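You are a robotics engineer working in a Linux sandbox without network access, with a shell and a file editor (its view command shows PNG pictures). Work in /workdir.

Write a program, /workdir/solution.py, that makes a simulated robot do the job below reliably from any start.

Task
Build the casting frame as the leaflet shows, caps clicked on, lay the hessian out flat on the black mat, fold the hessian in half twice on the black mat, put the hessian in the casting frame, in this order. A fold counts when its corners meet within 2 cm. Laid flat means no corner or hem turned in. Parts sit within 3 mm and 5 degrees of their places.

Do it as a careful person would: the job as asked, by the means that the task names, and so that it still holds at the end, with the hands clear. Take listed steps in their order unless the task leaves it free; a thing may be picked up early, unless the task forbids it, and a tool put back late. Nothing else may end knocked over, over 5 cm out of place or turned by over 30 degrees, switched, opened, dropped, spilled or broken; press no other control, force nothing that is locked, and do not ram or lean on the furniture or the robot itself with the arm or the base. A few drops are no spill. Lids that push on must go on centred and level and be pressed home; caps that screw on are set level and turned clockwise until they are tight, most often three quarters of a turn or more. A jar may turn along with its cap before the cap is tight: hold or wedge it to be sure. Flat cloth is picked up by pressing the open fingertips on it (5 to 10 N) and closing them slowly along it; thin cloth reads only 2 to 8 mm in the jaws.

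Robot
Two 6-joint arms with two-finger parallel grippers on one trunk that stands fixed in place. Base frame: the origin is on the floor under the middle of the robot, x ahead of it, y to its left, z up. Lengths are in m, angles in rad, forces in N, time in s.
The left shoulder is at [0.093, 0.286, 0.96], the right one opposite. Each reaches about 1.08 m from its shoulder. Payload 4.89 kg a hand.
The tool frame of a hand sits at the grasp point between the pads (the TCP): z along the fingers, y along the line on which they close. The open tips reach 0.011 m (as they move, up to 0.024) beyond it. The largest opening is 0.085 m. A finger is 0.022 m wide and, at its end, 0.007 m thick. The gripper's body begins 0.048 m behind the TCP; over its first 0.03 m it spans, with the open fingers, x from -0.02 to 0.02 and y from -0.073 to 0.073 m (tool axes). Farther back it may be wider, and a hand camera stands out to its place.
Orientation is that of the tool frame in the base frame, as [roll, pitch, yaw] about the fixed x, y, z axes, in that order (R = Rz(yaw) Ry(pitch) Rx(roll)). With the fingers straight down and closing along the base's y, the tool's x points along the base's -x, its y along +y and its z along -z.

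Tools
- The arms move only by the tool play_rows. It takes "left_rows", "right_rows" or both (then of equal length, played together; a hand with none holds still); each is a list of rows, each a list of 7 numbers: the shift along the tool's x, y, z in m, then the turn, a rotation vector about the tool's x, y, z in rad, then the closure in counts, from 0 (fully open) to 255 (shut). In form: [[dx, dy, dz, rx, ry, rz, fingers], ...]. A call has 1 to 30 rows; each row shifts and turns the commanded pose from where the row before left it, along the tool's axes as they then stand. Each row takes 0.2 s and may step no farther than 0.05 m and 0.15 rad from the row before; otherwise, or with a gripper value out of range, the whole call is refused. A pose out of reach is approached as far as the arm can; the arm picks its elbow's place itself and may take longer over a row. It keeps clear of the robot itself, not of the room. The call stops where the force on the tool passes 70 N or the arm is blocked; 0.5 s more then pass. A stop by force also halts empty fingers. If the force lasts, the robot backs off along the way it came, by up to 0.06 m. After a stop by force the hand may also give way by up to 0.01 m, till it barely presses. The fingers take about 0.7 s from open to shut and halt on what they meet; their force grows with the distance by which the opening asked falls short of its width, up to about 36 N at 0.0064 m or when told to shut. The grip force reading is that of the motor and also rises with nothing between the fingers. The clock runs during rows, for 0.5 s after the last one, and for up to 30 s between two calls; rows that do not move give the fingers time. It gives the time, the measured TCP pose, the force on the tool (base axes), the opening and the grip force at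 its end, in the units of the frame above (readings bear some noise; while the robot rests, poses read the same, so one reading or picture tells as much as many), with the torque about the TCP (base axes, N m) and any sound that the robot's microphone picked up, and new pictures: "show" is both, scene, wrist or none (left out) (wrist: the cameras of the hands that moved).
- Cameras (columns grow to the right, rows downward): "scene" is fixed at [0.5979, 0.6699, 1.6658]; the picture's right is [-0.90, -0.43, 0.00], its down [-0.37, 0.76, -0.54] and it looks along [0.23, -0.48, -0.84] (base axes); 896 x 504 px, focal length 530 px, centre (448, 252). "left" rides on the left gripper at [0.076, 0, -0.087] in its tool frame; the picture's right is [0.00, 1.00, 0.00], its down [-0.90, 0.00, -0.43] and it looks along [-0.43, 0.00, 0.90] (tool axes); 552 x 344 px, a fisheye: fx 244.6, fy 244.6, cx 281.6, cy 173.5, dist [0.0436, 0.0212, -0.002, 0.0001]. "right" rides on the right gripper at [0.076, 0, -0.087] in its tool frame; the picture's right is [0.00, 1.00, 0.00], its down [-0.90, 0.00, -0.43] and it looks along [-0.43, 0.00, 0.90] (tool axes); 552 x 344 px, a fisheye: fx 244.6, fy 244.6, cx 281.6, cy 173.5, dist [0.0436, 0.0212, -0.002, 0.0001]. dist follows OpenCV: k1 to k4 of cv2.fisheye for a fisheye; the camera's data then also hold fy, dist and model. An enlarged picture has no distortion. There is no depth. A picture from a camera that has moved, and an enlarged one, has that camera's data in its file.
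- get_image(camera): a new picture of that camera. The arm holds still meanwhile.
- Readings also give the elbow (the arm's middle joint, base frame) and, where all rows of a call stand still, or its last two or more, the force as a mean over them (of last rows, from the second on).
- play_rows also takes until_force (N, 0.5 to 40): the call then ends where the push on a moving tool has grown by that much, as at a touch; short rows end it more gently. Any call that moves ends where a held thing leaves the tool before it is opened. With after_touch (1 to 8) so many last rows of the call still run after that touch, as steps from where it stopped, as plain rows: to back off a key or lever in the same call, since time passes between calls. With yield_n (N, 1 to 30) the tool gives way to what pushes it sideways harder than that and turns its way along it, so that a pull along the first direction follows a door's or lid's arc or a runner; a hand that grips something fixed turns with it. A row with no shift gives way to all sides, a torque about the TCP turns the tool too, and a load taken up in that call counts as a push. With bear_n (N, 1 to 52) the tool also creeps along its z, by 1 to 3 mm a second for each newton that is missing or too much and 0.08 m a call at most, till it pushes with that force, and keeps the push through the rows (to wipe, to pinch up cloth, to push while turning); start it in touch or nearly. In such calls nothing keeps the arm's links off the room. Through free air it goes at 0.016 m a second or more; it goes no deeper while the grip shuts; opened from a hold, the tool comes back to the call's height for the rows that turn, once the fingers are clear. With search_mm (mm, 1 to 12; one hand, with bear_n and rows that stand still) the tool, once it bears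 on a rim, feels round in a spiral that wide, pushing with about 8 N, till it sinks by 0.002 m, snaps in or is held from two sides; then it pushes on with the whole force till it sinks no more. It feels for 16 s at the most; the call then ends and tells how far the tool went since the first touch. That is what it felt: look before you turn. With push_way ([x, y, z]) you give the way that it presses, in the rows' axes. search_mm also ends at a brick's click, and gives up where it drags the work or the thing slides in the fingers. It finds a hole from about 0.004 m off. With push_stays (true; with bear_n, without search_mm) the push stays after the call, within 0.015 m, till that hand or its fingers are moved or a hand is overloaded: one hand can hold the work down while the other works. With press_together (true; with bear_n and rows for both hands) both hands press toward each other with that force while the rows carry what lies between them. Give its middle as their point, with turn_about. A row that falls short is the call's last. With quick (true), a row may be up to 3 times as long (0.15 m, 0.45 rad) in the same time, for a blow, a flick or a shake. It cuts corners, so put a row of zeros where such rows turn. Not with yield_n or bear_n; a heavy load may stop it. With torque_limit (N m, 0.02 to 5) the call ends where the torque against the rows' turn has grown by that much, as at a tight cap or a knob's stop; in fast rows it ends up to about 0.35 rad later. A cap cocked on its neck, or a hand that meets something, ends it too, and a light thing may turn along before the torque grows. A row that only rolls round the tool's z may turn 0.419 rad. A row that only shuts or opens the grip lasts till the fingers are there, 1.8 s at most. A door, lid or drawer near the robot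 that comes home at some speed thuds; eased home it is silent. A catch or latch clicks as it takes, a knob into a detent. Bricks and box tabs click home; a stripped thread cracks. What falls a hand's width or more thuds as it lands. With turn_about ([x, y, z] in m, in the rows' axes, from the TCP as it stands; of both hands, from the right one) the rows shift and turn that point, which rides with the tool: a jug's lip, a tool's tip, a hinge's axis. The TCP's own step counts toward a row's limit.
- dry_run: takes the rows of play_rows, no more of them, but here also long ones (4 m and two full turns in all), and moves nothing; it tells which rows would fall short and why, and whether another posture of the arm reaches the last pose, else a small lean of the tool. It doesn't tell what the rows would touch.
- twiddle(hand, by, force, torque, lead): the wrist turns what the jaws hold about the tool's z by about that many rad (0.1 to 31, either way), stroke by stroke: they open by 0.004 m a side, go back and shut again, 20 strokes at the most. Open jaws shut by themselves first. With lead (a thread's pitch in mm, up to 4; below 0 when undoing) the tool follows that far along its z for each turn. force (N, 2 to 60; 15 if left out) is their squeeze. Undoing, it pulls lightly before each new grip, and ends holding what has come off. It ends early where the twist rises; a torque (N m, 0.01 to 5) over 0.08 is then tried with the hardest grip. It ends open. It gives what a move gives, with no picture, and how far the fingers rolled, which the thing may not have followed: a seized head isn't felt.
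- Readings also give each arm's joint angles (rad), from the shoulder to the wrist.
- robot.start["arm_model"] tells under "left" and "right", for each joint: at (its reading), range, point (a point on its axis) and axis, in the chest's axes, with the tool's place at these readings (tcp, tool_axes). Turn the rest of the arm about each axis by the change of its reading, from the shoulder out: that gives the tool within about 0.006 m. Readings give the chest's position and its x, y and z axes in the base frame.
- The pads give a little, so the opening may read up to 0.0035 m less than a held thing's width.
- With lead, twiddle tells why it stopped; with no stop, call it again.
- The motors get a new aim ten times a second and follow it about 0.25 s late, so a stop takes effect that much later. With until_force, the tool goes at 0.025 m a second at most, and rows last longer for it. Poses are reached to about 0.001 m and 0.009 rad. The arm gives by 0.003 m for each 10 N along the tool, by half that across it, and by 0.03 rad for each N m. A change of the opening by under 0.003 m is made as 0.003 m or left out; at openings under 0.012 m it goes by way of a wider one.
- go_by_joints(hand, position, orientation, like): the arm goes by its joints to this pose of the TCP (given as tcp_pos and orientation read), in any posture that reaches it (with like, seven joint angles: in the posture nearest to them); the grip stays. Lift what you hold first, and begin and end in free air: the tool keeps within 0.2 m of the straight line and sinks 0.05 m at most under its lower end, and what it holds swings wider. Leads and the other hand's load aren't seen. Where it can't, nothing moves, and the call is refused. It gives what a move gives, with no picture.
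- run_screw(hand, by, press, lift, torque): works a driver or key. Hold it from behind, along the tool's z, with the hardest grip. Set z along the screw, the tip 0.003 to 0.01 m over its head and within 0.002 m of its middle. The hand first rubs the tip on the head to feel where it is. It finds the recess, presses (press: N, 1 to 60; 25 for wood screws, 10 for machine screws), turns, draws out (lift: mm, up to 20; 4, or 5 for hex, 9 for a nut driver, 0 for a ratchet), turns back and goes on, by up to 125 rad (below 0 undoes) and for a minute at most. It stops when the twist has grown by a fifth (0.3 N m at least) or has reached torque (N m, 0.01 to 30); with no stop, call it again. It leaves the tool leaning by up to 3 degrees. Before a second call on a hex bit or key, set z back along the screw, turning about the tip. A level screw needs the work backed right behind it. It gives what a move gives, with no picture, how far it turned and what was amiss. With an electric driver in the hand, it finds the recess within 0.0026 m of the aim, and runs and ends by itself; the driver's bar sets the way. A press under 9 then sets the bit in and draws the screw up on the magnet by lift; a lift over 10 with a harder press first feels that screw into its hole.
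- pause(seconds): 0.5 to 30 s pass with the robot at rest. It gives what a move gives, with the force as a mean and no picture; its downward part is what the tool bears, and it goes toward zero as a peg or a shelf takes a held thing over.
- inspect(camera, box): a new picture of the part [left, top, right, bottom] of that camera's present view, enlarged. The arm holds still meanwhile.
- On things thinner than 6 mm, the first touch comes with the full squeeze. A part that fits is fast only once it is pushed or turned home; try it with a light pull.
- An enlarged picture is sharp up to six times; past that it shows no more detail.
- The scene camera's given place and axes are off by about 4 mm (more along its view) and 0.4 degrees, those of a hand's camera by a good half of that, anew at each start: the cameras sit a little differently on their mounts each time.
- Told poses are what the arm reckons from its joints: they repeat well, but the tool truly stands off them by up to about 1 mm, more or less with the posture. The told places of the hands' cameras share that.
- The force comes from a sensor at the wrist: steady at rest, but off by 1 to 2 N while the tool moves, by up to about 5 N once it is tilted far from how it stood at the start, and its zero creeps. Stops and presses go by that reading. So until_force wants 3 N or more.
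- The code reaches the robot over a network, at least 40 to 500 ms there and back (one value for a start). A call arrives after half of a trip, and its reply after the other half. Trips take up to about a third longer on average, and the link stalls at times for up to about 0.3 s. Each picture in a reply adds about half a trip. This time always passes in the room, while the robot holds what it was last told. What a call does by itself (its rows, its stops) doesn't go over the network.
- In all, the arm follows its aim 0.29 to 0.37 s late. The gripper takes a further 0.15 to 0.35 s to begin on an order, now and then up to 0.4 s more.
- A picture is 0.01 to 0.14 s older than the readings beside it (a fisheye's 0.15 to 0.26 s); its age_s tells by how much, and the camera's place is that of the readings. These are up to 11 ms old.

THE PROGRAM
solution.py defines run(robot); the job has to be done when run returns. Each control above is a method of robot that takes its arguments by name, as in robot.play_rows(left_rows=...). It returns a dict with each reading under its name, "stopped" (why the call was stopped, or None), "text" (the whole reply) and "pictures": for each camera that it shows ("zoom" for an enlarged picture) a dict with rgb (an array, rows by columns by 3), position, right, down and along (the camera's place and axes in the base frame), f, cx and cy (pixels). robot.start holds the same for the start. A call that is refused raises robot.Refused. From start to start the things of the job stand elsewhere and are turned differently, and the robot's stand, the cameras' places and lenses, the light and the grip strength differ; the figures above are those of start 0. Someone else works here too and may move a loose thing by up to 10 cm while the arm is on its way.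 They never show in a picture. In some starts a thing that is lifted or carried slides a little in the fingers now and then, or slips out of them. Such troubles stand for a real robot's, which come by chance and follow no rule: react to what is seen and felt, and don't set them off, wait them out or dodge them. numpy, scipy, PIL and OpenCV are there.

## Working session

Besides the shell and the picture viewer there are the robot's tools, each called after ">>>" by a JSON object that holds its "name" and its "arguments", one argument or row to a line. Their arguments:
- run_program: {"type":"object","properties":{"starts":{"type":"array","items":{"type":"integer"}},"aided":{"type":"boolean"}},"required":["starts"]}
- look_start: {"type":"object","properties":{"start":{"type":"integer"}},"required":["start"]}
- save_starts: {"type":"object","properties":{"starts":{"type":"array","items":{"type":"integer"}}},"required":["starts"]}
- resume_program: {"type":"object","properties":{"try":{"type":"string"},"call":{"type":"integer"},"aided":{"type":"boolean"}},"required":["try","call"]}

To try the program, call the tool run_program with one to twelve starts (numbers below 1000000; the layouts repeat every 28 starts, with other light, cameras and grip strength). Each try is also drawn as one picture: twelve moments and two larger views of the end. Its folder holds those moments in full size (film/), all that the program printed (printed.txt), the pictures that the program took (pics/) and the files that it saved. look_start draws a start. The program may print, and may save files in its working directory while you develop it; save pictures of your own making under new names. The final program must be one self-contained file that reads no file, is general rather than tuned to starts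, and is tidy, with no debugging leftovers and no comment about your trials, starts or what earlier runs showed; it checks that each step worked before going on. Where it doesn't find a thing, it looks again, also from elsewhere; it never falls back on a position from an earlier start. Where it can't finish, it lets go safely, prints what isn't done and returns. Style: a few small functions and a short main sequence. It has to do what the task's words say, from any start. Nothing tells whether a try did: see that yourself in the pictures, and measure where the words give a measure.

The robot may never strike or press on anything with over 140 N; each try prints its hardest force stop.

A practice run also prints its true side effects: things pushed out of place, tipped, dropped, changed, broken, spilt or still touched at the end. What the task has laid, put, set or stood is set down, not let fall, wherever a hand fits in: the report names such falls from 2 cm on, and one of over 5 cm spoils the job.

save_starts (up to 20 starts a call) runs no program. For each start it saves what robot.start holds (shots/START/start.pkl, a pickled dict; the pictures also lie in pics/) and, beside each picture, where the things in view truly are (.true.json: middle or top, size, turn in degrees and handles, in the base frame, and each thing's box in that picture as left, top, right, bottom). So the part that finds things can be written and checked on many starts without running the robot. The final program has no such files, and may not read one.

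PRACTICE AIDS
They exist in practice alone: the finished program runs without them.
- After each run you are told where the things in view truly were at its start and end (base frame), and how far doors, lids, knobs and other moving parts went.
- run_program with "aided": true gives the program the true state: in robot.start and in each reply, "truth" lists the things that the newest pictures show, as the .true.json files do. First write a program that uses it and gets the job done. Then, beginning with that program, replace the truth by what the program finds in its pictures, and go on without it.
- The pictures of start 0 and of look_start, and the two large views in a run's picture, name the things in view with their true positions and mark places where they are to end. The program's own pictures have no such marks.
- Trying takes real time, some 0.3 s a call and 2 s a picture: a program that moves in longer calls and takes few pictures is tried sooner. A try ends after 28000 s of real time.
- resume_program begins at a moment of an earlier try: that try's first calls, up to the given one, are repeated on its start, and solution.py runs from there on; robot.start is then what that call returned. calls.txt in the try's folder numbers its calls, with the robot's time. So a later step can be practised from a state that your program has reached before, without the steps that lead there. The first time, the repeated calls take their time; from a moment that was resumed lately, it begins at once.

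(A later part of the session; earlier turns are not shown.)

```bash
cd /workdir && cat src/d_see_cloth.py src/f_main.py; sed -n 1,215p src/e_cloth.py
```

```text
# ---------------------------------------------------------------- finding the mat and the hessian

HESSIAN = np.array([0.276, 0.254])
MAT = np.array([0.32, 0.37, 0.002])
Mat = namedtuple('Mat', 'near y z edge')            # x of its near side, y of its middle, its top, x of the table's edge


def runs_of(flags, along):
    """The stretches of a line over which flags hold, as (from, to)."""
    ends = np.flatnonzero(np.diff(np.r_[0, flags, 0])).reshape(-1, 2)
    return [(along[a], along[b - 1]) for a, b in ends if b - a > 8]


def see_mat(picture, z):
    """The black mat and the table's edge, told by the green of the table; or None."""
    grid = plane_grid(on_plane(picture, (276, 200), z), 0.26, z, 0.001)
    redness, blueness, _ = cv2.split(sample(picture, shades(picture), grid))
    green = (redness + blueness < -0.18) & (2 * redness - blueness < 0.55)
    strips = runs_of(green[:, 160:360].mean(1) > 0.5, grid[:, 0, 0])
    if not strips:
        return None
    edge, near = strips[0]
    beside = (grid[:, 0, 0] > near + 0.01) & (grid[:, 0, 0] < near + 0.15)
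    for right, left in runs_of(green[beside].mean(0) < 0.5, grid[0, :, 1]):
        if abs(left - right - MAT[1]) < 0.02:
            return Mat(near, (left + right) / 2, z, edge)
    return None


def colour_cast(picture, mat):
    """What the light and the camera add to all shades, told by the grey along the mat's near side."""
    points = [[(mat.near + 0.01, mat.y + y, mat.z) for y in np.linspace(-0.17, 0.17, 60)]]
    return np.nanmedian(sample(picture, shades(picture), points), (0, 1)) * (1, 1, 0)


def see_hessian(picture, low, high, z):
    """The hessian's outline within a box, anticlockwise with a point every mm; or None."""
    grid = plane_grid(np.add(low, high) / 2, np.subtract(high, low).max() / 2, z, 0.0007)
    image = np.nan_to_num(sample(picture, shades(picture), grid) - picture['cast'])
    redness, blueness, light = cv2.split(image)
    inside = np.all((grid[..., :2] > low) & (grid[..., :2] < high), -1)
    cloth = blobs(cv2.erode(np.uint8(inside & (blueness < -0.27) & (redness > 0.07)), disc(9)), 1500)
    if sum(map(cv2.contourArea, cloth)) < 8000:
        return None
    seeds = np.int32(cv2.erode(np.uint8((blueness > -0.14) | (redness < -0.08)), disc(5)) | ~inside)
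    cv2.fillPoly(seeds, cloth, 2)
    regions = cv2.watershed(np.uint8(np.clip(np.dstack([light * 45, 128 + 120 * image[..., :2]]), 0, 255)), seeds)
    pixels = blobs(cv2.morphologyEx(np.uint8(regions != 1), cv2.MORPH_OPEN, disc(3)))[0]
    outline = gaussian_filter1d(grid[pixels[:, 1], pixels[:, 0], :2], 1.5, axis=0, mode='wrap')
    way = np.r_[0, np.cumsum(apart(outline[1:], outline[:-1]))]
    return np.array([np.interp(np.arange(0, way[-1], 0.001), way, part) for part in outline.T]).T


def is_puckered(picture, outline, z):
    """Whether a dark crease shows within the outline, as beside a corner that is tucked under."""
    grid = plane_grid(outline.mean(0), 0.2, z, 0.001)
    light = np.nan_to_num(sample(picture, shades(picture), grid)[..., 2])
    within = cv2.fillPoly(np.zeros(light.shape, np.uint8), [np.int32(1000 * (outline - grid[0, 0, :2])[:, ::-1])], 1)
    return (cv2.morphologyEx(light, cv2.MORPH_BLACKHAT, disc(9)) * cv2.erode(within, disc(9))).max() > 0.2


def sharp_corners(outline):
    """The outline's corners, as (index, bearing into the cloth, angle)."""
    def arms(reach):
        ahead, behind = (np.roll(outline, k, 0) - outline for k in (-reach, reach))
        return bearing(ahead.T), (bearing(behind.T) - bearing(ahead.T)) % 360
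    (_, close), (ahead, wide) = arms(10), arms(25)
    tips = (close == minimum_filter1d(close, 41, mode='wrap')) & (wide < 150)
    return [(i, ahead[i] + wide[i] / 2, wide[i]) for i in np.flatnonzero(tips)]


def quadrangle(outline):
    """Where the four sides' lines meet: near left, near right, far right, far left."""
    centre, _, turn = cv2.minAreaRect(np.float32(outline))
    lines = []
    for facing in nearest(turn, 0, 90) + np.array([90, 180, 270, 0]):
        out, along = (outline - centre) @ heading(facing), (outline - centre) @ heading(facing + 90)
        side = outline[(out > 0) & (np.abs(along) < 0.75 * along.max())]
        dx, dy, x, y = cv2.fitLine(np.float32(side * 1000), cv2.DIST_L1, 0, 0.01, 0.01).ravel()
        lines.append(np.cross((x / 1000, y / 1000, 1), (dx, dy, 0)))
    meets = np.cross(lines, np.roll(lines, -1, 0))
    return meets[:, :2] / meets[:, 2:]


def extent(corners):
    """A quadrangle's length away from the robot and its width."""
    return apart(corners, np.roll(corners, 1, 0)).reshape(2, 2).mean(0)


def is_oblong(outline, size, slack, rounding):
    """Whether an outline fills an oblong of a size, right into its corners."""
    corners = quadrangle(outline)
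    filled = cv2.contourArea(np.float32(outline)) / cv2.contourArea(np.float32(corners))
    blunt = apart(outline[:, None], corners).min(0).max()
    misfit = np.abs(np.sort(extent(corners)) - np.sort(size)).max()
    note('oblong', corners, extent(corners), filled, blunt, misfit)
    return misfit < slack and blunt < rounding and abs(filled - 1) < 0.04


# ---------------------------------------------------------------- the job

def fold_into_frame(rig, mat, frame):
    """Lays the hessian out, folds it twice and puts it in the frame; starts over if it slips."""
    for attempt in range(TRIES):
        try:
            if attempt:
                fetch_back(rig, mat, frame)
            flat = lay_out(rig, mat)
            gp('flat')
            strip = fold_lengthwise(rig, mat, flat)
            gp('fold1')
            packet = fold_across(rig, mat, strip, HESSIAN[np.abs(HESSIAN - extent(flat)[0]).argmin()])
            press_fold(rig.left, mat, packet)
            gp('fold2')
            return put_in_frame(rig, mat, slide_to_edge(rig, mat, packet), frame)
        except Slipped:
            import traceback; note('SLIPPED', traceback.format_exc()[-400:])
            let_go(rig, mat)
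    raise Stuck('the hessian kept slipping')


def withdraw(hand):
    """Sets down whatever the hand still holds and takes the hand away."""
    if hand.opening < 0.003 and hand.width > 0.0008:
        hand.feel(np.r_[hand.pose[:2], TABLE + TIP, hand.pose[3:]])
        hand.grip(hand.width + 0.02, jaw=0.004)
    park(hand)


def run(robot):
    rig = rig_for(robot)
    to_do = ['build the casting frame', 'lay out and fold the hessian and put it in the frame']
    try:
        park(rig.right)
        frame = find_frame(rig.left)
        mat = find_mat(rig, frame.table)
        note('state', save_state(rig, frame, mat))
        build_frame(rig, frame, mat.edge)
        to_do.pop(0)
        fold_into_frame(rig, mat, frame)
        gp('frame')
    except (Stuck, robot.Refused) as trouble:
        print(f'Not done: {"; ".join(to_do)} ({trouble}).')
    withdraw(rig.left)
    withdraw(rig.right)


# ---------------------------------------------------------------- handling the hessian

MAT_LOOKOUTS = [pose((0.70, 0.0), 1.02), pose((0.66, 0.1), 1.1), pose((0.66, -0.1), 1.1), pose((0.84, 0.0), 1.1)]
Grip = namedtuple('Grip', 'inside outside tilt force draw')     # draw: a first stroke inward that stands a fold up
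Corner = namedtuple('Corner', 'tip inward along doubt')         # along: its place on the outline
CORNER_GRIPS = [Grip(0.040, 0.004, 2, 8, 0), Grip(0.044, -0.006, 0, 8, 0)]
FOLD_GRIP = Grip(0.021, 0.017, 20, 7, 0.005)
# The way of the fold that draws the packet, from the table's edge and along it, and how far the trailing packet has turned
TRAIL = ((0.045, 0, 0), (0.025, 0.03, 15), (0.02, 0.07, 36), (0.023, 0.11, 55), (0.03, 0.15, 72), (0.04, 0.195, 85))
PACKET_TOP = 0.006      # height of the twice folded hessian's open end
INLAY_GLOW = (-0.1, 0.13, 0)    # what the blue inlay adds to the shades of cloth that lies on it
RIGHTWARD = 0.035       # the hessian is laid this far right of the mat's middle, where both hands reach it upright


def find_mat(rig, table):
    """Finds the black mat, and on it the colour cast of each hand's camera."""
    def see(picture):
        mat = see_mat(picture, table + MAT[2])
        return [] if mat is None else (mat, colour_cast(picture, mat))
    for hand, other in ((rig.right, rig.left), (rig.left, rig.right)):
        park(other)
        mat, hand.cast = search(hand, see, 'black mat', MAT_LOOKOUTS)
    return mat


def see_on_mat(picture, mat):
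    outline = see_hessian(picture, (mat.edge - 0.08, mat.y - 0.24), (mat.near + 0.38, mat.y + 0.195), mat.z + 0.001)
    return [] if outline is None else outline


def survey(rig, mat, middle=None, height=0.3):
    """The hessian's outline, seen from right above it."""
    def see(picture):
        return see_on_mat(picture, mat)
    middle = np.array((mat.near + MAT[0] / 2, mat.y)) if middle is None else middle
    rise(rig.left, mat.z + 0.13)
    park(rig.right)
    for _ in range(3):
        rig.left.go((camera_over(np.r_[middle, mat.z], mat.z + height, 0), OPEN), still=2)
        outline = see(rig.left.look(150, 150))
        if not len(outline):
            outline = search(rig.left, see, 'hessian', MAT_LOOKOUTS)
        before, middle = middle, (outline.min(0) + outline.max(0)) / 2
        if apart(before, middle) < 0.04:
            break
    note('survey', middle, [(t['own_corners'], t['lies_open'], t['top_z']) for t in truth('hessian')])
    return outline


def holds_cloth(*hands):
    return all(hand.width > 0.0008 for hand in hands)


def carry(rig, *legs, step=0.015, still=1):
    """Moves hands that hold the hessian; raises Slipped if one loses it."""
    if not rig.move(*legs, step=step, still=still) or not holds_cloth(*legs[0]):
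        raise Slipped


def touch(rig, spots, opening):
    """Sets the fingertips down on the cloth at {hand: pose}."""
    if not rig.move({hand: (shifted(at, (0, 0, 0.065)), opening) for hand, at in spots.items()},
                    {hand: shifted(at, (0, 0, 0.025)) for hand, at in spots.items()}, still=1):
        raise Slipped
    for hand, at in spots.items():
        hand.feel(shifted(at, (0, 0, -0.016)))


def pinch(rig, hands, force, drift=(0, 0)):
    """Presses the open fingertips on the cloth and closes them along it; tells whether they hold it."""
    goals = {hand: hand.pose[:2] + drift for hand in hands}
    for _ in range(3):
        if rig.move({hand: (np.r_[goal, hand.pose[2:]], 0) for hand, goal in goals.items()}, jaw=0.003, still=2, bear_n=force):
            break
        for hand in hands:
            hand.opening = hand.width
    rig.move({hand: (shifted(hand.pose, (0, 0, 0.004)), 0) for hand in hands}, still=1)
    note('pinch', *hands)
    return holds_cloth(*hands)


def pinch_edge(hand, mat, point, inward, yaw, grip):
    """Pinches at an edge: one finger stands inside it and the other sweeps in toward it."""
    way, opening = heading(inward), grip.inside + grip.outside
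    at = pose(point + way * (grip.inside - opening / 2), mat.z + 0.001, yaw, grip.tilt * way)
    touch(hand.rig, {hand: backed(at, TIP)}, opening)
    if grip.draw:
        hand.go(None, still=5, bear_n=grip.force)
        hand.go(shifted(hand.pose, grip.draw * way), step=0.002, still=1, bear_n=grip.force)
    return pinch(hand.rig, [hand], grip.force, way * opening / 2)


def flat_corners(rig, mat, outline):
    """The outline's corners; a second view tells how far each stands off the mat, as the tip of a fold does."""
    rig.left.go(shifted(rig.left.pose, (-0.07, 0.07)), still=2)
    other = see_on_mat(rig.left.look(172, 172), mat)
    other = other if len(other) else outline
    def raised(i):
        return apart(np.roll(outline, 20 - i, 0)[:40, None], other).min(1).max()
    corners = [Corner(outline[i], inward, i / 1000, raised(i) + 0.0002 * max(0, abs(angle - 92) - 12))
               for i, inward, angle in sharp_corners(outline) if outline[i, 0] > mat.edge + 0.005]
    return sorted(corners, key=lambda corner: corner.doubt)


def hem_ends(corners, outline, held):
    """The two corners, for the left and the right hand, that are likeliest the ends of one hem; or None.

    Corners that last hung free are truer than those at the places where the hessian was held.
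    """
    def doubt(pair):
        arcs = np.array([1, -1]) * (pair[1].along - pair[0].along) % (len(outline) / 1000)
        return np.abs(arcs - HESSIAN.mean()).min() + sum(
            8 * end.doubt + 0.12 * any(apart(end.tip, place) < 0.08 for place in held) for end in pair)
    pairs = [(left, right) for left, right in itertools.permutations(corners, 2)
             if apart(left.tip, right.tip) > 0.18 and left.tip[1] > right.tip[1] + 0.07]
    note('pairs', [(p[0].tip.round(2), p[1].tip.round(2), round(doubt(p), 3)) for p in sorted(pairs, key=doubt)[:3]])
    return min(pairs, key=doubt, default=None)


def take_corner(hand, mat, corner, turn):
    """Pinches a corner so that the wrist can then make a turn; gives the yaw after it."""
    yaw = nearest(corner.inward - 90, np.clip(-70 * hand.side - turn / 2, -60, 55))
    if hand.go(pose(corner.tip + (0, 0.08 * hand.side), mat.z + 0.14, yaw), pose(corner.tip, mat.z + 0.12, yaw)):
        for grip in (CORNER_GRIPS * 2)[hand.side > 0:]:
            if pinch_edge(hand, mat, corner.tip, corner.inward, yaw, grip):
                return yaw + turn
            hand.grip(0.03)
    raise Slipped


def smooth_off(rig, outward):
    """Sets the held corners down and strokes them out as the jaws open; outward is {hand: direction}."""
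    for hand in outward:
        hand.feel(shifted(hand.pose, (0, 0, -0.02)))
    rig.move({hand: (shifted(hand.pose, 0.022 * way), 0.044) for hand, way in outward.items()}, jaw=0.003, bear_n=5, still=1)
    rig.move(*[{hand: shifted(hand.pose, (*out * way, up)) for hand, way in outward.items()}
               for out, up in ((0, 0.008), (0.035, 0.008), (0.035, 0.05))], step=0.012)


def shake_out(hand, mat, yaw):
    """Lifts the hessian in one hand and lays it down along the mat, which brings out its corners."""
    def held(y, z):
        return {hand: pose((mat.near + 0.15, mat.y + y * hand.side), mat.z + z, yaw)}
    carry(hand.rig, {hand: shifted(hand.pose, (0, 0, max(0, mat.z + 0.22 - hand.pose[2])))}, held(-0.15, 0.42), step=0.025, still=4)
    carry(hand.rig, *[held(*at) for at in ((-0.14, 0.37), (-0.08, 0.33), (0, 0.25), (0.07, 0.16), (0.11, 0.08), (0.125, 0.033))])
    smooth_off(hand.rig, {hand: heading(90 * hand.side)})


def let_go(rig, mat):
    """Lays down on the mat whatever cloth a hand still holds aloft, and takes the hands away."""
    hands = sorted((rig.left, rig.right), key=holds_cloth, reverse=True)
    aloft = [hand for hand in hands if hand.opening < 0.003 and holds_cloth(hand) and hand.pose[2] > mat.z + 0.06][:1]
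    for hand in hands:
        if hand not in aloft:
            hand.grip(max(hand.width, 0.025))
            park(hand)
    for hand in aloft:
        with suppress(Slipped):
            shake_out(hand, mat, hand.pose[3])
        park(hand)


def spread(rig, mat, left, right, middle):
    """Lifts the hessian by two corners, draws their hem taut and lays it down, the same face up; gives where it was held."""
    hem = bearing(right.tip - left.tip)
    away = np.sign((middle - left.tip) @ heading(hem + 90))
    inward = {hand: -hand.side * (90 - 45 * away) for hand in (rig.right, rig.left)}
    yaws = {hand: take_corner(hand, mat, corner, nearest(inward[hand] - corner.inward, -90 - hem, 360))
            for hand, corner in ((rig.right, right), (rig.left, left))}
    def held(x, z, span):
        return {hand: pose((mat.near + 0.148 + away * x, mat.y - RIGHTWARD + hand.side * span / 2), mat.z + z, yaw)
                for hand, yaw in yaws.items()}
    high = held(0, 0.33, 0.18)
    carry(rig, {hand: np.r_[((2 * hand.pose + at) / 3)[:2], mat.z + 0.18, ((hand.pose + at) / 2)[3:]] for hand, at in high.items()},
          high, step=0.025)
    rig.move(held(0, 0.33, 0.34), step=0.003, until_force=4.5)
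    span = apart(rig.left.pose, rig.right.pose) - 0.006
    note('taut', span, *yaws)
    carry(rig, held(0.192, 0.29, span), step=0.02, still=4)
    carry(rig, *[held(x, z, span) for x, z in ((0.187, 0.26), (0.127, 0.238), (0.067, 0.208), (0, 0.163), (-0.058, 0.113),
                                               (-0.088, 0.068), (-0.098, 0.033))], step=0.014)
    smooth_off(rig, {hand: -heading(way) for hand, way in inward.items()})
    return list(held(-0.11, 0, span + 0.02).values())


def tug(rig, mat, corners, shifts):
    """Presses on corners and draws them along the mat; shifts is {hand: (corner's index, shift)}."""
    inward = {hand: unit(corners.mean(0) - corners[i]) for hand, (i, _) in shifts.items()}
    spots = {hand: pose(corners[i] + 0.025 * inward[hand], mat.z + TIP, -90 * hand.side) for hand, (i, _) in shifts.items()}
    rig.move({hand: (shifted(at, (0, 0.03 * hand.side, 0.1)), 0) for hand, at in spots.items()},
             {hand: shifted(at, (0, 0, 0.006)) for hand, at in spots.items()}, still=1)
    rig.move(dict.fromkeys(spots), still=6, bear_n=5)
    note('press', *spots)
    rig.move({hand: shifted(hand.pose, by) for hand, (_, by) in shifts.items()}, step=0.003, bear_n=5, still=2)
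    note('drawn', *spots)
    rig.move({hand: shifted(hand.pose, (0, 0, 0.05)) for hand in spots})


def square_up(rig, mat, outline):
    """Draws the nearly flat hessian smooth toward the robot, then tugs it till its diagonals are alike."""
    corners = quadrangle(outline)
    tug(rig, mat, corners, {hand: (i, (min(mat.near + 0.008 - corners[i, 0], -0.004), 0.002 * hand.side))
                            for i, hand in enumerate((rig.left, rig.right))})
    for left in range(3, -1, -1):
        outline = survey(rig, mat)
        corners = quadrangle(outline)
        ways = [unit(corners[i] - corners[i - 2]) for i in (0, 3)]
        skew = np.ptp(outline @ ways[1]) - np.ptp(outline @ ways[0]) + 0.002
        note('skew', skew, diag_truth())
        if abs(skew) < 0.005 or not left or not is_oblong(outline, HESSIAN, 0.02, 0.02):
            return outline
        shift = (0.003 + abs(skew) / 2) * ways[int(skew < 0)]
        tug(rig, mat, corners, {rig.left: (0 if skew > 0 else 3, shift), rig.right: (2 if skew > 0 else 1, -shift)})
```

```bash
cd /workdir && sed -n 215,440p src/e_cloth.py; cat dev.py x.py xv.py drv_once.py drv_cloth1.py
```

```text
        tug(rig, mat, corners, {rig.left: (0 if skew > 0 else 3, shift), rig.right: (2 if skew > 0 else 1, -shift)})


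def lay_out(rig, mat):
    """Lays the hessian out flat on the mat; gives its corners."""
    held = []
    for _ in range(4 * TRIES):
        outline = survey(rig, mat)
        if is_oblong(outline, HESSIAN, 0.03, 0.03):
            outline = square_up(rig, mat, outline)
            if is_oblong(outline, HESSIAN, 0.01, 0.009) and not is_puckered(rig.left.look(150, 150), outline, mat.z):
                return quadrangle(outline)
        corners = flat_corners(rig, mat, outline)
        ends, held = hem_ends(corners, outline, held), []
        note('corners', [(c.tip.round(3), round(c.doubt, 4)) for c in corners]); gp('lay')
        park(rig.left)
        try:
            if ends:
                held = spread(rig, mat, *ends, outline.mean(0))
            elif corners:
                hand = rig.left if corners[0].tip[1] > mat.y else rig.right
                shake_out(hand, mat, take_corner(hand, mat, corners[0], nearest(-90 * hand.side - corners[0].inward, 0, 360)))
        except Slipped:
            note('SLIPPED lay')
            let_go(rig, mat)
    raise Stuck('the hessian would not lie flat')


def fold_lengthwise(rig, mat, corners):
    """Lifts the hessian by its middle line and lays it down doubled, its near end a little over the table's edge."""
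    near, far = corners[:2].mean(0), corners[2:].mean(0)
    yaw, hands = bearing(far - near), (rig.left, rig.right)
    spots = {hand: pose(end + 0.028 * hand.side * heading(yaw), mat.z + TIP, yaw) for hand, end in zip(hands, (near, far))}
    rig.left.go(shifted(spots[rig.left], (-0.03, 0.06, 0.12)))
    rig.right.go(shifted(spots[rig.right], (-0.03, -0.12, 0.12)))
    for _ in range(3):
        touch(rig, spots, 0.05)
        pinch(rig, list(spots), 8)
        spots = {hand: at for hand, at in spots.items() if not holds_cloth(hand)}
        if not spots:
            break
    else:
        raise Slipped
    span, y = apart(rig.left.pose, rig.right.pose), mat.y - 0.08
    def held(x, dy, z, lean=0):
        return {hand: pose((x + span * (hand is rig.right), y + dy), mat.z + z, 0, (0, lean)) for hand in hands}
    x, x_edge = mat.near + 0.04, mat.edge + 0.0005
    carry(rig, {hand: shifted(hand.pose, (0, 0, 0.12)) for hand in hands}, held(x, 0.14, 0.153), still=2)
    carry(rig, held(x, 0.13, 0.133), held(x, 0.08, 0.093, 10), held(x, 0.03, 0.055, 25), held(x, 0.01, 0.033, 35), held(x, 0, 0.031, 35))
    carry(rig, held(x_edge, 0, 0.031, 35), step=0.012)
    rig.move({hand: (None, 0.025) for hand in hands}, still=2)
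    rig.move(held(x_edge, -0.03, 0.058, 35), held(x_edge, -0.03, 0.12))
    size = extent(corners) * (1, 0.5)
    outline = survey(rig, mat, np.array((mat.edge + 0.11, y + 0.08)), 0.26)
    if not is_oblong(outline, size, 0.012, 0.03):
        raise Slipped
    return quadrangle(outline)


def in_a_row(hands, middle, z, span, lean, turn=0):
    """Poses with the fingertips of one or both hands on a line across, leaning away from the robot; two wrists are splayed."""
    poses = {}
    for hand in hands:
        yaw, out = -90 * hand.side, hand.side * (len(hands) - 1)
        tool = Rotation.from_euler('xyz', (-12 * out, -lean, turn), degrees=True).as_matrix() @ axes(pose((0, 0), 0, yaw))
        poses[hand] = pose_with((middle[0], middle[1] + out * span / 2, z) - TIP * tool[:, 2], tool, yaw)
    return poses


def take_by_faces(rig, mat, hands, y, span, lean, turn=0):
    """Closes the jaws on cloth that overhangs the table's edge, one finger under and one over it; gives where.

    The lower finger draws back as it rises, so that it swings the drooping hem out and does not meet it edge on.
    """
    place = np.array((mat.edge - 0.009 - 0.014 * abs(heading(turn)[1]), y))
    def jaws(out, z, opening):
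        middle = place + (opening * (0.1 + heading(lean)[0] / 2) - out, 0)
        return {hand: (at, opening) for hand, at in in_a_row(hands, middle, mat.z + z, span, lean, turn).items()}
    around = jaws(0.001, -0.003, 0.06)
    behind = {hand: backed(at, 0.055) for hand, (at, _) in around.items()}
    above = {hand: (at, 0.06) for hand, at in in_a_row(hands, place - (0.06, 0), mat.z + 0.13, span + 0.1, 40).items()}
    if rig.move(above, behind, still=1) and rig.move(around, step=0.015, still=1):
        for _ in range(3):
            rig.move(jaws(0.002, 0, 0.04), jaws(0.008, 0.008, 0.02), jaw=0.006, still=1)
            rig.move(jaws(0, 0.005, 0.014), jaws(0, 0.001, 0), step=0.003, jaw=0.005, still=3)
            note('faces', *hands)
            if all(0.0008 < hand.width < 0.009 for hand in hands):
                return place
    rig.move(dict.fromkeys(hands, (None, 0.03)), still=2)
    rig.move(behind, above, step=0.02)
    raise Slipped


def even_up(hand, mat, end, way, slack):
    """Draws the packet's upper half along a bearing till it ends where the lower half does.

    Seen low from behind, the upper half's end stands out even where it falls short.
    """
    for _ in range(4):
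        hand.go((camera_over(np.r_[end, mat.z], mat.z + 0.09, way, -40), OPEN), still=2)
        outline = see_hessian(hand.look(), end - 0.09, end + 0.09, mat.z + PACKET_TOP)
        if outline is None:
            break
        along, across = ((outline - end) @ spin(way)[:2, :2]).T
        excess = np.median(along[(np.abs(across - 0.025) < 0.02) & (along > -0.04)])
        note('excess', excess); gp('even')
        if abs(excess) < slack:
            return
        touch(hand.rig, {hand: pose(end - 0.045 * heading(way), mat.z + 0.02, way)}, 0.055)
        hand.go(shifted(hand.pose, -excess * heading(way)), step=0.003, still=1, bear_n=4)
        rise(hand, mat.z + 0.07)
    raise Slipped


def see_packet(rig, mat, middle, size):
    """The corners of the twice folded hessian."""
    outline = survey(rig, mat, middle, 0.19)
    if not is_oblong(outline, size, 0.015, 0.02):
        raise Slipped
    return quadrangle(outline)


def fold_across(rig, mat, corners, length):
    """Takes the strip's overhanging end and lays it over onto the far end; gives the packet's corners."""
    far, span, hands = corners[2:].mean(0), extent(corners)[1] - 0.036, (rig.left, rig.right)
    start = take_by_faces(rig, mat, hands, corners[:2, 1].mean(), span, 68)
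    end = far - (start[0] - far[0] + length + 0.021, -0.009)
    carry(rig, *[in_a_row(hands, start + part * (end - start), mat.z + z, span, lean) for part, z, lean in
                 ((0.07, 0.031, 62), (0.25, 0.066, 45), (0.5, 0.086, 20), (0.75, 0.071, -5), (0.92, 0.046, -15), (1, 0.025, -18))],
          step=0.012)
    rig.move({hand: (shifted(hand.pose, (0.008, 0)), 0.016) for hand in hands}, still=2)
    rig.move({hand: shifted(hand.pose, (0.03, 0, -0.008)) for hand in hands}, step=0.006, still=1)
    rig.move(in_a_row(hands, far, mat.z + 0.1, span + 0.06, 0))
    park(rig.right)
    even_up(rig.left, mat, far + (0.003, 0), 0, 0.003)
    return see_packet(rig, mat, far - (0.065, 0), extent(corners) * (0.5, 1))


def press_fold(hand, mat, corners):
    """Presses the packet's last fold flat with the open fingertips."""
    along = corners[0] - corners[1]
    at = pose(corners[0] - 0.055 * unit(along) + 0.018 * heading(bearing(along) - 90), mat.z + 0.02, bearing(along) - 90)
    hand.go((shifted(at, (0, 0, 0.06)), OPEN), shifted(at, (0, 0, 0.03)))
    hand.go(at, step=0.008, still=1)
    hand.go(None, still=6, bear_n=12)
    note('pressed', hand)
    rise(hand, mat.z + 0.09)


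def take_fold(rig, mat, corners):
    """Pinches the packet round the middle of its last fold."""
    hand = rig.left
    for _ in range(3):
        corners = see_packet(rig, mat, corners.mean(0), extent(corners))
        fold, inward = corners[:2].mean(0), bearing(corners[0] - corners[1]) - 90
        hand.go(pose(fold, mat.z + 0.14, inward - 90))
        if pinch_edge(hand, mat, fold, inward, inward - 90, FOLD_GRIP):
            return
        hand.grip(0.025)
    raise Slipped


def slide_to_edge(rig, mat, corners):
    """Draws the packet by its last fold round a quarter turn, till its hems overhang the table's edge; gives its corners."""
    hand = rig.left
    take_fold(rig, mat, corners)
    G(rig, 'pinched')
    start = hand.pose
    carry(rig, *[{hand: pose((mat.edge + x, start[1] - y), start[2], turn - 90)} for x, y, turn in TRAIL], step=0.012)
    G(rig, 'dragged')
    hand.go((shifted(hand.pose, (0, -0.006)), 0.02), still=2)
    hand.go(shifted(hand.pose, (0, -0.004, 0.05)), step=0.015)
    dragged = quadrangle(survey(rig, mat, hand.pose[:2] + (0, 0.05), 0.19))
    gp('released')
    park(hand)
    even_up(rig.right, mat, dragged[[0, 3]].mean(0), bearing(dragged[0] - dragged[1]), 0.008)
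    return see_packet(rig, mat, dragged.mean(0), extent(corners))


def see_in_frame(hand, frame):
    """The outline of what hessian lies between the fences, or None."""
    floor = frame.table + INLAY_TOP
    hand.go((camera_over(np.r_[frame.centre, floor], floor + 0.185, 0), OPEN), still=2)
    picture = hand.look(130, 130)
    return see_hessian({**picture, 'cast': hand.cast + INLAY_GLOW}, frame.centre - INLAY, frame.centre + INLAY, floor + 0.005)


def fetch_back(rig, mat, frame):
    """Brings the hessian back onto the mat if it lies in the frame."""
    hand = rig.left
    for _ in range(TRIES):
        outline = see_in_frame(hand, frame)
        if outline is None:
            return
        spot = np.clip(outline.mean(0), frame.centre - INLAY + 0.04, frame.centre + INLAY - 0.04)
        with suppress(Slipped):
            touch(rig, {hand: pose(spot, frame.table + INLAY_TOP + 0.005 + TIP, -90)}, 0.05)
            if pinch(rig, [hand], 8):
                carry(rig, {hand: shifted(hand.pose, (0, 0, 0.3))})
        let_go(rig, mat)


def put_in_frame(rig, mat, corners, frame):
    """Takes the packet by its overhanging hems and lays it in the frame."""
    hand = rig.left
    near, far = corners[:2].mean(0), corners[2:].mean(0)
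    turn = np.clip(bearing(far - near), -20, 20)
    start = take_by_faces(rig, mat, [hand], near[1] + 0.016 + (mat.edge - 0.01 - near[0]) * np.tan(np.radians(turn)), 0, 85, turn)
    G(rig, 'gripped')
    carry(rig, *[in_a_row([hand], start + x * heading(turn), mat.z + z, 0, lean, turn)
                 for x, z, lean in ((0.008, 0.035, 62), (0.043, 0.095, 25), (0.078, 0.15, 0), (0.09, 0.21, 0))])
    def held(x, height, lean=0):
        return in_a_row([hand], on_frame(frame, x, 0.014, 0), frame.table + INLAY_TOP + height, 0, lean)
    carry(rig, held(0.078, 0.195), step=0.02, still=4)
    G(rig, 'hang')
    carry(rig, *[held(*at) for at in ((0.078, 0.115), (0.058, 0.1), (0.028, 0.086), (-0.002, 0.064, 8), (-0.024, 0.038, 16), (-0.037, 0.014, 20))],
          step=0.012)
    G(rig, 'down')
    hand.go((shifted(hand.pose, (-0.006, 0)), 0.018), still=2)
    hand.go(shifted(hand.pose, (-0.012, 0, 0.02)), shifted(hand.pose, (-0.02, 0, 0.1)), step=0.012)
    outline = see_in_frame(hand, frame)
    if outline is None or not is_oblong(outline, extent(corners), 0.012, 0.015):
        raise Slipped
"""development hooks: logging, saving of pictures, truth"""
import sys,pickle,time,os
sys.path.insert(0,'/workdir')
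import numpy as np, core
from core import *
np.set_printoptions(precision=4,suppress=True,linewidth=200)
T0=time.time()
class D: n=0; calls=0; truth=None; rig=None; log=open('log.txt','w'); quiet=()
def fmt(a):
    if isinstance(a,Hand): return f"{a.name[0].upper()}{np.round(a.pose[:3],4)}{np.round(a.pose[3:],1)} F{a.read('force')} T{a.read('ft_torque')} w={a.width}"
    if isinstance(a,(float,np.floating)): return '%.4f'%a
    return str(a).replace('\n','')
def note(*a):
    s=f'[{D.calls} p{D.n} {time.time()-T0:.0f}s] '+' '.join(map(fmt,a)); D.log.write(s+'\n'); D.log.flush()
core.note=note
class Spy:
    def __init__(s,r): s.r=r; s.start=r.start; s.Refused=r.Refused
    def __getattr__(s,k):
        f=getattr(s.r,k)
        def call(**kw):
            rep=f(**kw); D.calls+=1
            if rep.get('truth'): D.truth=rep['truth']
            if k in('inspect','get_image'):
                D.n+=1; p=dict(list(rep['pictures'].values())[0]); p['truth']=rep.get('truth'); p['cam']=kw['camera']
                if D.rig: p['read']={k:v for k,v in D.rig.state.items() if k not in('pictures','text','arm_model','truth')}; p['cast']=getattr(D.rig,kw['camera']).cast if kw['camera']!='scene' else None; p['err']=getattr(D.rig,kw['camera']).mount_error.copy() if kw['camera']!='scene' else None
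                pickle.dump(p,open('p%03d.pkl'%D.n,'wb'))
            else:
                ex={a:v for a,v in rep.items() if 'joints allow' not in a and not a.startswith(('stops so','stopped in','left_','right_','chest','time_s','text','pictures','truth')) and v is not None and 'as much as was asked' not in str(v)}
                if ex: note('   *',str(ex)[:300])
            return rep
        return call
def rig_for(robot):
    D.rig=Rig(Spy(robot)); return D.rig
def truth(name): return [t for t in D.truth or [] if t['name']==name]
def scene(rig,P=(0.785,-0.015,0.78),r=100):
    if not hasattr(D,'sc'): D.sc=rig.robot.r.get_image(camera='scene')['pictures']['scene']; D.calls+=1
    u,v=project(D.sc,P); return rig.robot.inspect(camera='scene',box=[int(b) for b in (max(0,u-r),max(0,v-r),min(895,u+r),min(503,v+r))])
core.truth=truth
def diag_truth():
    t=truth('hessian')
    if not t: return None
    c=np.array(t[0]['own_corners']); return np.linalg.norm(c[0]-c[2])-np.linalg.norm(c[1]-c[3])
core.diag_truth=diag_truth
def gp(tag):
    t=truth('hessian')
    if t:
        c=np.array(t[0]['own_corners'])
        note('GAPS',tag,' '.join(f'{i}{j}:{int(1000*np.linalg.norm(c[i]-c[j]))}' for i,j in itertools.combinations(range(4),2) if np.linalg.norm(c[i]-c[j])<0.08),'c',np.round(c*1000).astype(int).tolist(),t[0]['lies_open'],t[0]['top_z'])
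core.gp=gp
def G(g,t): g.robot.get_image(camera='scene'); gp(t)
core.G=G
core.rig_for=rig_for
def save_state(rig,F,mat): pickle.dump((tuple(F),tuple(mat),(rig.left.mount_error,rig.left.cast,rig.right.cast)),open('state.pk','wb'))
core.save_state=save_state
from dev import *
import glob
def resume(robot,run):
    g=rig_for(robot); st=os.path.basename(os.getcwd())
    f=[f for f in glob.glob(f'/workdir/runs/{run}_*/state.pk')]
    f=f[0] if len(f)==1 else [a for a in f if a.split('/')[-2].split('_')[1]==st.split('_')[-1]][0]
    F,mat,e=pickle.load(open(f,'rb')); pickle.dump((F,mat,e),open('state.pk','wb'))
    g.left.mount_error,g.left.cast,g.right.cast=e if len(e)==3 else (e,np.array((0.04,-0.03,0)),np.array((0.04,-0.03,0)))
    if len(F)==3:
        P=[pickle.load(open(os.path.dirname(f)+'/p00%d.pkl'%i,'rb')) for i in range(2,7)]
        F=(*F,rim_shades(P,np.r_[F[0],F[2]+INLAY_TOP,F[1]]))
    return g,g.left,g.right,Frame(*F),Mat(*mat)
def side_view(R,x=0.735,y=-0.19):
    R.go((pose((0.70,-0.25),0.9,90,(0,40)),OPEN),pose((x,y),0.775,90,(0,50)),still=2)
def sv(R): return R.rig.robot.inspect(camera="right",box=[170,150,330,230])
from x import *
def variant(n):
    f='/workdir/counter.txt'; k=int(open(f).read()); open(f,'w').write(str(k+1)); return k%n
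def rel(g,tag):
    g.robot.get_image(camera='scene'); c=np.array(truth('hessian')[0]['own_corners'])*1000; r=np.round(c-c[:2].mean(0)).astype(int)
    gap=max(np.linalg.norm(a-b) for a,b in itertools.combinations(c,2))
    s=f'{tag} {(r[1]-r[0])[:2].tolist()} {r[3][:2].tolist()}{r[2][:2].tolist()} max{gap:.0f} w{g.left.width*1000:.1f}'.replace(', ',',')
    note('REL',s); print(s); gp(tag)
def src_run():
    return open('/workdir/src_run.txt').read().strip()
def pin(L,mat,c,back=0.028,side=0.025):
    spot=c[3]+back*unit(c[0]-c[3])+side*unit(c[2]-c[3])
    at=backed(pose(spot,mat.z+0.002,-90,(0,-20)),TIP)
    L.go((shifted(at,(0,0.02,0.08)),0),shifted(at,(0,0,0.022)),still=1)
    L.feel(shifted(at,(0,0,-0.01)))
    L.go(None,still=3,bear_n=6,push_stays=True); note('pinned',L)
def drag(g,mat):
    hand=g.left; start=hand.pose
    carry(g, *[{hand: pose((mat.edge + x, start[1] - y), start[2], turn - 90)} for x, y, turn in TRAIL], step=0.012); rel(g,'dragged')
    hand.go((shifted(hand.pose, (0, -0.006)), 0.02), still=2)
    hand.go(shifted(hand.pose, (0, -0.004, 0.05)), step=0.015)
    survey(g, mat, hand.pose[:2] + (0, 0.05), 0.19); rel(g,'released')
import sys; sys.path.insert(0,'/workdir')
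import dev, core
whole=core.fold_into_frame; lay=core.lay_out
def once(*a):
    core.TRIES=1; whole(*a)
def lay2(*a):
    core.TRIES=2; return lay(*a)
core.fold_into_frame=once; core.lay_out=lay2
def run(robot):
    core.run(robot)
import sys; sys.path.insert(0,'/workdir')
import dev, core
core.build_frame=lambda *a:None
whole=core.fold_into_frame
def once(*a):
    core.TRIES=1; whole(*a)
core.fold_into_frame=once
def run(robot):
    core.run(robot)
```

```bash
cd /workdir && ls *.py | tr '\n' ' '; echo; grep -v 'thread\|strip' runs/126_start144/log.txt | cut -c1-230 | sed -n '24,48p'; echo; grep -v 'thread\|strip' runs/126_start138/log.txt | cut -c1-230 | sed -n '3,22p'
```

```text
core.py core_old.py dev.py drv_cloth.py drv_cloth1.py drv_frame.py drv_full.py drv_mess.py drv_once.py e_cloth_pin.py ed.py final.py kin.py lay.py lib.py lp.py m.py mk.py ms.py ortho.py outl.py sc.py sh.py sm.py solution.py solution_089.py sp.py st.py sv.py svv.py sz.py t_col.py t_cor.py t_ev.py t_even.py t_even2.py t_even3.py t_fallen.py t_first.py t_flat.py t_flat2.py t_flat3.py t_grip.py t_hand.py t_hand2.py t_inf.py t_inf2.py t_lay.py t_lay2.py t_len.py t_loop.py t_mat.py t_mat2.py t_moved.py t_pinch.py t_seg.py t_seg2.py t_sh.py t_st.py t_stray.py t_stray2.py t_stray3.py t_top.py t_trail.py tile.py x.py x_old.py xv.py 
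[134 p16 174s] gripped L[0.988  0.071  0.7791][-89.2  21.1   0.3] F[0.0, 1.2, -1.4] T[-0.18, -0.08, -0.03] w=0.0179
[137 p17 179s] in hand [-0.107   0.2664  1.8944] [0.1784 0.4165 0.     1.2934 0.     1.1233] 0.0179 [([0.662, 0.305, 0.85], 0), ([1.046, 0.035, 0.758], 0)]
[163 p17 204s] home L[0.6613 0.3224 0.7962][-90.    0.1  -0.1] F[5.6, -0.1, -1.4] T[0.06, -0.09, 0.05] w=0.0179 [  0.6621   0.3232   0.7966 -90.1696]
[167 p17 211s] down L[0.6622 0.2432 0.818 ][-90.1  -0.1   0. ] F[-1.2, -0.6, 1.6] T[0.04, -0.08, 0.02] w=0.0 [  0.6619   0.2433   0.8181 -90.1696]
[170 p17 214s] down L[0.6627 0.3693 0.818 ][-90.1  -0.   -0.2] F[-0.6, -1.1, 1.4] T[0.06, -0.01, 0.01] w=0.0 [  0.6623   0.3693   0.8181 -90.1696]
[171 p17 215s] pressed home [-0.073 -0.073] [([0.661, 0.305, 0.776], 0), ([1.046, 0.035, 0.758], 0)]
[176 p19 225s] closer [  1.0457   0.0358 -91.842 ]
[183 p19 235s] gripped L[1.0362 0.0964 0.784 ][-91.4  35.   -0.8] F[-1.9, 1.9, 5.9] T[-0.1, -0.16, -0.11] w=0.0224
[199 p26 267s] on its side [  1.0457   0.0359 -91.206 ] [1.2021 0.9889 1.0024 1.2334 1.0014 1.4445]
[199 p26 267s] stray [  1.043    0.0389 -90.7237] [  1.0457   0.0359 -91.206 ] [([0.661, 0.305, 0.776], -90.0, 0), ([1.045, 0.034, 0.749], -91.0, 90)]
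[200 p26 270s]    * {'stopped': 'stopped in row 16 (left hand): the arm was blocked (forearm on something outside); the commanded pose is now the measured one', 'the left forearm leant on something, up to 37 N': ''}
[201 p26 271s]    * {'stopped': 'stopped in row 8 (left hand): the arm was blocked (forearm on something outside); the commanded pose is now the measured one', 'the left forearm leant on something, up to 81 N': '', 'hardest press 
[201 p26 271s] pressing L[1.0649 0.0424 0.8502][ -1.1  61.9 -23.6] F[2.0, 2.0, -4.2] T[-0.27, -0.39, -0.28] w=0.0692
[202 p26 275s]    * {'hardest press of base, trunk or arm so far': '81 N'}
[203 p26 277s]    * {'left hand out of reach, approached as far as the arm can': 'row 11 (row 11: joint 3 at its end (1 is at the shoulder); short by 0.002 m and 0.0 rad)', 'hardest press of base, trunk or arm so far': '81 N'}
[203 p26 277s] dragged L[1.0414 0.2004 0.7857][-0.7 19.7 -7.4] F[-0.1, 0.7, -0.7] T[-0.09, -0.07, 0.01] w=0.0692
[204 p26 277s]    * {'hardest press of base, trunk or arm so far': '81 N'}
[205 p26 279s]    * {'hardest press of base, trunk or arm so far': '81 N'}
[207 p27 282s]    * {'hardest press of base, trunk or arm so far': '81 N'}
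[209 p28 286s]    * {'hardest press of base, trunk or arm so far': '81 N'}
[211 p29 290s]    * {'hardest press of base, trunk or arm so far': '81 N'}
[213 p30 294s]    * {'hardest press of base, trunk or arm so far': '81 N'}
[215 p31 298s]    * {'hardest press of base, trunk or arm so far': '81 N'}
[217 p32 302s]    * {'hardest press of base, trunk or arm so far': '81 N'}
[218 p33 304s] on its side [  1.0456   0.0357 -91.16  ] [1.2042 0.9773 0.9831 1.2621 0.9992 1.4499]

[23 p10 31s] closer [  0.9477   0.2887 -85.6704]
[30 p10 37s] gripped L[0.9454 0.3203 0.7779][-85.5  -0.2  -0.1] F[-0.2, 0.1, 0.5] T[-0.03, 0.0, -0.03] w=0.018
[32 p10 41s]    * {'stopped': 'stopped in row 14 (left hand): the held thing left the tool; the commanded pose is now the measured one'}
[33 p11 42s] in hand [ 0.7399 -2.5748 -3.7176] [0.0523 0.1081 0.     1.0726 0.     0.2494] 0.0000 [([0.757, 0.174, 0.764], 98), ([1.002, 0.281, 0.758], 0)]
[33 p11 42s] LOST [{'name': 'long fence', 'centre': [0.757, 0.174, 0.764], 'size': [0.248, 0.018, 0.036], 'yaw': -39.0, 'tilt': 98, 'foot_top_z': [0.74, 0.789]}, {'name': 'long fence', 'centre': [1.002, 0.281, 0.758], 'size': [0.2
[37 p13 49s] closer [  1.0022   0.2794 -92.8291]
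[44 p13 55s] gripped L[1.0022 0.3117 0.7787][-92.5   7.7  -0.5] F[-0.1, 0.5, 0.2] T[-0.05, -0.03, 0.01] w=0.018
[47 p14 60s] in hand [-2.1411 -0.9759 -0.1938] [0.19   0.0659 0.     1.0071 0.     0.3822] 0.0180 [([0.757, 0.174, 0.764], 98), ([0.768, 0.21, 0.85], 1)]
[60 p14 74s] caught
[77 p14 90s] home L[0.7402 0.211  0.816 ][-0.  -0.1 -0. ] F[3.3, 5.4, -1.2] T[0.15, 0.02, 0.01] w=0.018 [ 0.7398  0.2105  0.7963 -0.0603]
[81 p14 95s] down L[0.8479 0.2111 0.8313][-0.  -0.2  0.1] F[-0.8, 0.3, 1.0] T[-0.06, -0.05, 0.0] w=0.0 [ 0.8476  0.2104  0.8178 -0.0603]
[82 p14 99s] jiggled L[0.8487 0.2107 0.831 ][ 0.   0.3 -0.2] F[2.6, -0.5, 5.7] T[0.08, 0.01, 0.0] w=0.0
[83 p14 100s] down L[0.848  0.2104 0.831 ][-0.   0.1 -0.1] F[1.0, -0.2, 2.0] T[0.06, 0.01, 0.0] w=0.0 [ 0.8476  0.2104  0.8178 -0.0603]
[84 p14 103s] jiggled L[0.8484 0.2109 0.8309][ 0.  -0.1 -0.2] F[1.6, 0.1, 5.6] T[0.0, 0.0, 0.0] w=0.0
[85 p14 104s] down L[0.8484 0.2109 0.8307][ 0.  -0.3 -0.2] F[-0.8, -0.5, 1.6] T[0.05, 0.03, 0.0] w=0.0 [ 0.8476  0.2104  0.8178 -0.0603]
[86 p14 108s] jiggled L[0.8486 0.2118 0.8307][ 0.   0.3 -0. ] F[4.2, 0.3, 6.7] T[0.03, -0.09, 0.0] w=0.0
[87 p14 109s] down L[0.8485 0.2116 0.8306][0.  0.1 0.1] F[0.1, -0.2, 2.3] T[0.02, -0.05, -0.01] w=0.0 [ 0.8476  0.2104  0.8178 -0.0603]
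[88 p14 113s] jiggled L[0.849  0.2127 0.8306][-0.1 -0.2  0.1] F[1.8, 2.5, 5.0] T[0.08, 0.0, -0.03] w=0.0
[89 p14 114s] down L[0.848  0.2122 0.8306][-0.1  0.   0.2] F[0.4, -0.1, 2.3] T[0.06, -0.09, 0.01] w=0.0 [ 0.8476  0.2104  0.8178 -0.0603]
[92 p14 117s] down L[0.6915 0.2104 0.8385][-0.1 -0.3 -0.1] F[0.0, -0.4, 2.4] T[0.03, -0.08, 0.02] w=0.0 [ 0.6916  0.2105  0.8178 -0.0603]
```

```bash
cd /workdir && grep -v 'thread\|strip\|\*' runs/126_start144/log.txt | cut -c1-200 | sed -n '38,62p'; echo; grep -h 'gripped L' runs/12[346]_*/log.txt | awk -F'[][]' '{print $4, $6, $NF}' | awk '$5>20 || $5<-20 || $6>20 || $6<-20' | head -40; grep -h "out of place\|side effect" -i runs/126_start144/printed.txt | head
```

```text
[220 p33 307s] pressing L[1.0616 0.038  0.8512][ -1.1  60.8 -23.8] F[2.9, 2.0, -2.8] T[-0.2, -0.15, -0.31] w=0.0692
[222 p33 313s] dragged L[1.0405 0.1969 0.785 ][-0.3 19.4 -7.6] F[0.4, 0.7, -1.1] T[-0.09, -0.02, 0.01] w=0.0692
[237 p40 339s] on its side [  1.0456   0.0352 -91.2146] [1.2091 0.9366 0.984  0.     1.0148 1.3567]
[237 p40 339s] stray [  1.0429   0.0401 -91.0334] None [([0.661, 0.305, 0.776], -90.0, 0), ([1.045, 0.034, 0.749], -91.0, 90)]
[239 p40 343s] pressing L[1.0656 0.0422 0.8577][ -0.8  63.  -23.6] F[2.3, 2.0, -4.4] T[-0.26, -0.4, -0.31] w=0.0712
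[241 p40 348s] dragged L[1.0444 0.1977 0.7938][-0.7 20.5 -7.9] F[0.0, 0.9, -0.9] T[-0.11, -0.06, 0.0] w=0.0712
[256 p47 379s] on its side [  1.0459   0.0357 -91.161 ] [1.2192 0.9799 1.0129 1.254  1.001  1.4786]
[256 p47 379s] stray [  1.0436   0.0392 -91.204 ] [  1.0459   0.0357 -91.161 ] [([0.661, 0.305, 0.776], -90.0, 0), ([1.045, 0.034, 0.749], -91.0, 90)]
[258 p47 383s] pressing L[1.0642 0.0314 0.8449][ -1.2  61.4 -23.8] F[2.7, 0.3, -4.8] T[-0.21, -0.41, -0.12] w=0.0696
[260 p47 388s] dragged L[1.0456 0.1863 0.7809][-0.5 21.4 -8.7] F[-0.6, 0.5, -1.2] T[-0.07, -0.15, 0.04] w=0.0696
[275 p54 417s] on its side [  1.0455   0.0357 -91.1538] [1.2056 0.9751 0.987  1.2342 0.9983 1.4549]
[275 p54 417s] stray [  1.043    0.0393 -90.6834] [  1.0455   0.0357 -91.1538] [([0.661, 0.305, 0.776], -90.0, 0), ([1.045, 0.034, 0.749], -91.0, 90)]
[277 p54 422s] pressing L[1.0628 0.0427 0.854 ][ -0.8  62.1 -23.8] F[2.3, 2.3, -3.2] T[-0.22, -0.24, -0.32] w=0.0688
[279 p54 427s] dragged L[1.0379 0.2061 0.7884][-0.3 18.2 -7.1] F[0.5, 0.8, -1.5] T[-0.12, 0.01, 0.02] w=0.0688
[294 p61 455s] on its side [  1.0454   0.0356 -91.1681] [1.2195 0.9937 0.9965 1.2597 0.9747 1.4536]
[294 p61 455s] stray [  1.0431   0.0391 -90.9965] [  1.0454   0.0356 -91.1681] [([0.661, 0.305, 0.776], -90.0, 0), ([1.045, 0.034, 0.749], -91.0, 90)]
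[296 p61 459s] pressing L[1.0605 0.0361 0.8563][ -0.8  61.6 -23.5] F[2.8, 2.0, -3.1] T[-0.2, -0.2, -0.29] w=0.0716
[298 p61 464s] dragged L[1.0416 0.1956 0.791 ][-0.6 20.  -7.5] F[-0.2, 0.9, -1.0] T[-0.13, -0.1, 0.01] w=0.0716
[313 p68 494s] on its side [  1.046    0.0355 -91.1769] [1.1974 0.976  0.9674 1.2538 0.9741 1.4167]
[313 p68 494s] stray [  1.0436   0.0393 -90.9481] [  1.046    0.0355 -91.1769] [([0.661, 0.305, 0.776], -90.0, 0), ([1.045, 0.034, 0.749], -91.0, 90)]
[315 p68 499s] pressing L[1.0637 0.0411 0.8529][ -1.3  62.1 -24.3] F[1.7, 2.7, -3.4] T[-0.26, -0.3, -0.34] w=0.0696
[317 p68 504s] dragged L[1.0416 0.1988 0.7886][-0.6 19.7 -7.6] F[0.0, 0.8, -0.6] T[-0.1, -0.03, -0.02] w=0.0696
[332 p75 534s] on its side [  1.0457   0.0352 -91.2703] [1.2055 0.9363 1.0046 0.3148 1.0495 1.3941]
[332 p75 534s] stray [  1.0431   0.0385 -91.0014] [  1.0457   0.0352 -91.2703] [([0.661, 0.305, 0.776], -90.0, 0), ([1.045, 0.034, 0.749], -91.0, 90)]
[334 p75 537s] pressing L[1.0636 0.03   0.8435][ -1.3  60.9 -23.8] F[0.8, 3.7, -1.4] T[-0.24, -0.12, -0.39] w=0.0716

0.9763 0.0407 0.7794 -87.9  22.5   0.6  w=0.018
1.0185 0.081  0.7787 -89.7  30.5  -0.2  w=0.018
1.02   0.0829 0.7833 -90.3  30.3  -0.3  w=0.0215
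0.9725 0.0365 0.7793 -90.   21.3   0.1  w=0.0179
1.0181 0.0799 0.7817 -90.  30.   0.  w=0.0179
1.0026 0.0687 0.78   -91.   25.9  -0.2  w=0.018
0.9799 0.0355 0.7775 -95.1  22.8  -2.1  w=0.018
1.0215 0.0863 0.7778 -90.   30.6   0.1  w=0.018
1.0323 0.0856 0.781  -90.   34.3  -0.1  w=0.018
0.9856 0.0625 0.7771 -92.1  21.3  -0.8  w=0.0179
1.0233 0.1068 0.7795 -90.4  27.9  -0.2  w=0.0179
0.9776 0.0302 0.781  -85.3  25.    2.1  w=0.018
1.0194 0.0793 0.7824 -90.1  31.1  -0.2  w=0.018
0.9815 0.0566 0.7794 -91.   21.1  -0.8  w=0.0179
1.021  0.0905 0.7815 -90.6  29.2  -0.3  w=0.0179
0.9813 0.0588 0.7793 -94.7  20.1  -2.1  w=0.018
1.019  0.082  0.7829 -89.3  29.9   0.   w=0.0223
0.9794 0.0353 0.778  -95.1  22.8  -1.9  w=0.018
1.0222 0.0866 0.7776 -89.6  31.2   0.2  w=0.018
0.9844 0.0647 0.7794 -91.7  21.   -1.1  w=0.0179
1.0216 0.107  0.7819 -90.1  28.3  -0.4  w=0.0179
0.9839 0.0474 0.7799 -89.5  23.2   0.6  w=0.0179
1.0224 0.1287 0.7808 -90.8  25.   -0.2  w=0.0179
0.9682 0.0274 0.7795 -89.1  20.8  -0.2  w=0.018
1.006  0.0672 0.78   -90.5  28.5  -0.6  w=0.018
0.9809 0.0307 0.7802 -93.8  24.3  -1.5  w=0.018
1.0192 0.0811 0.78   -90.2  29.9  -0.1  w=0.018
1.0156 0.1023 0.7799 -91.4  26.1  -0.4  w=0.0184
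0.9758 0.0512 0.7779 -92.8  20.2  -1.1  w=0.0181
1.0202 0.081  0.7784 -90.6  30.4  -0.1  w=0.0184
1.0291 0.0816 0.7827 -91.9  34.3  -1.4  w=0.0181
0.972  0.0413 0.7789 -87.6  21.2   1.1  w=0.0179
1.0447 0.0943 0.7839 -97.7  36.2  -4.6  w=0.0179
0.9736 0.0366 0.7803 -90.3  21.1  -0.1  w=0.0182
1.0096 0.0867 0.7801 -91.   25.7  -0.9  w=0.0182
0.9794 0.023  0.7827 -87.2  26.5   0.9  w=0.018
1.04   0.1109 0.7845 -97.2  31.9  -4.1  w=0.018
0.9674 0.0387 0.7799 -87.9  20.1   0.4  w=0.018
1.0139 0.0745 0.7788 -90.8  28.9  -0.7  w=0.0194
1.0247 0.074  0.7827 -90.8  32.5  -0.5  w=0.018
```

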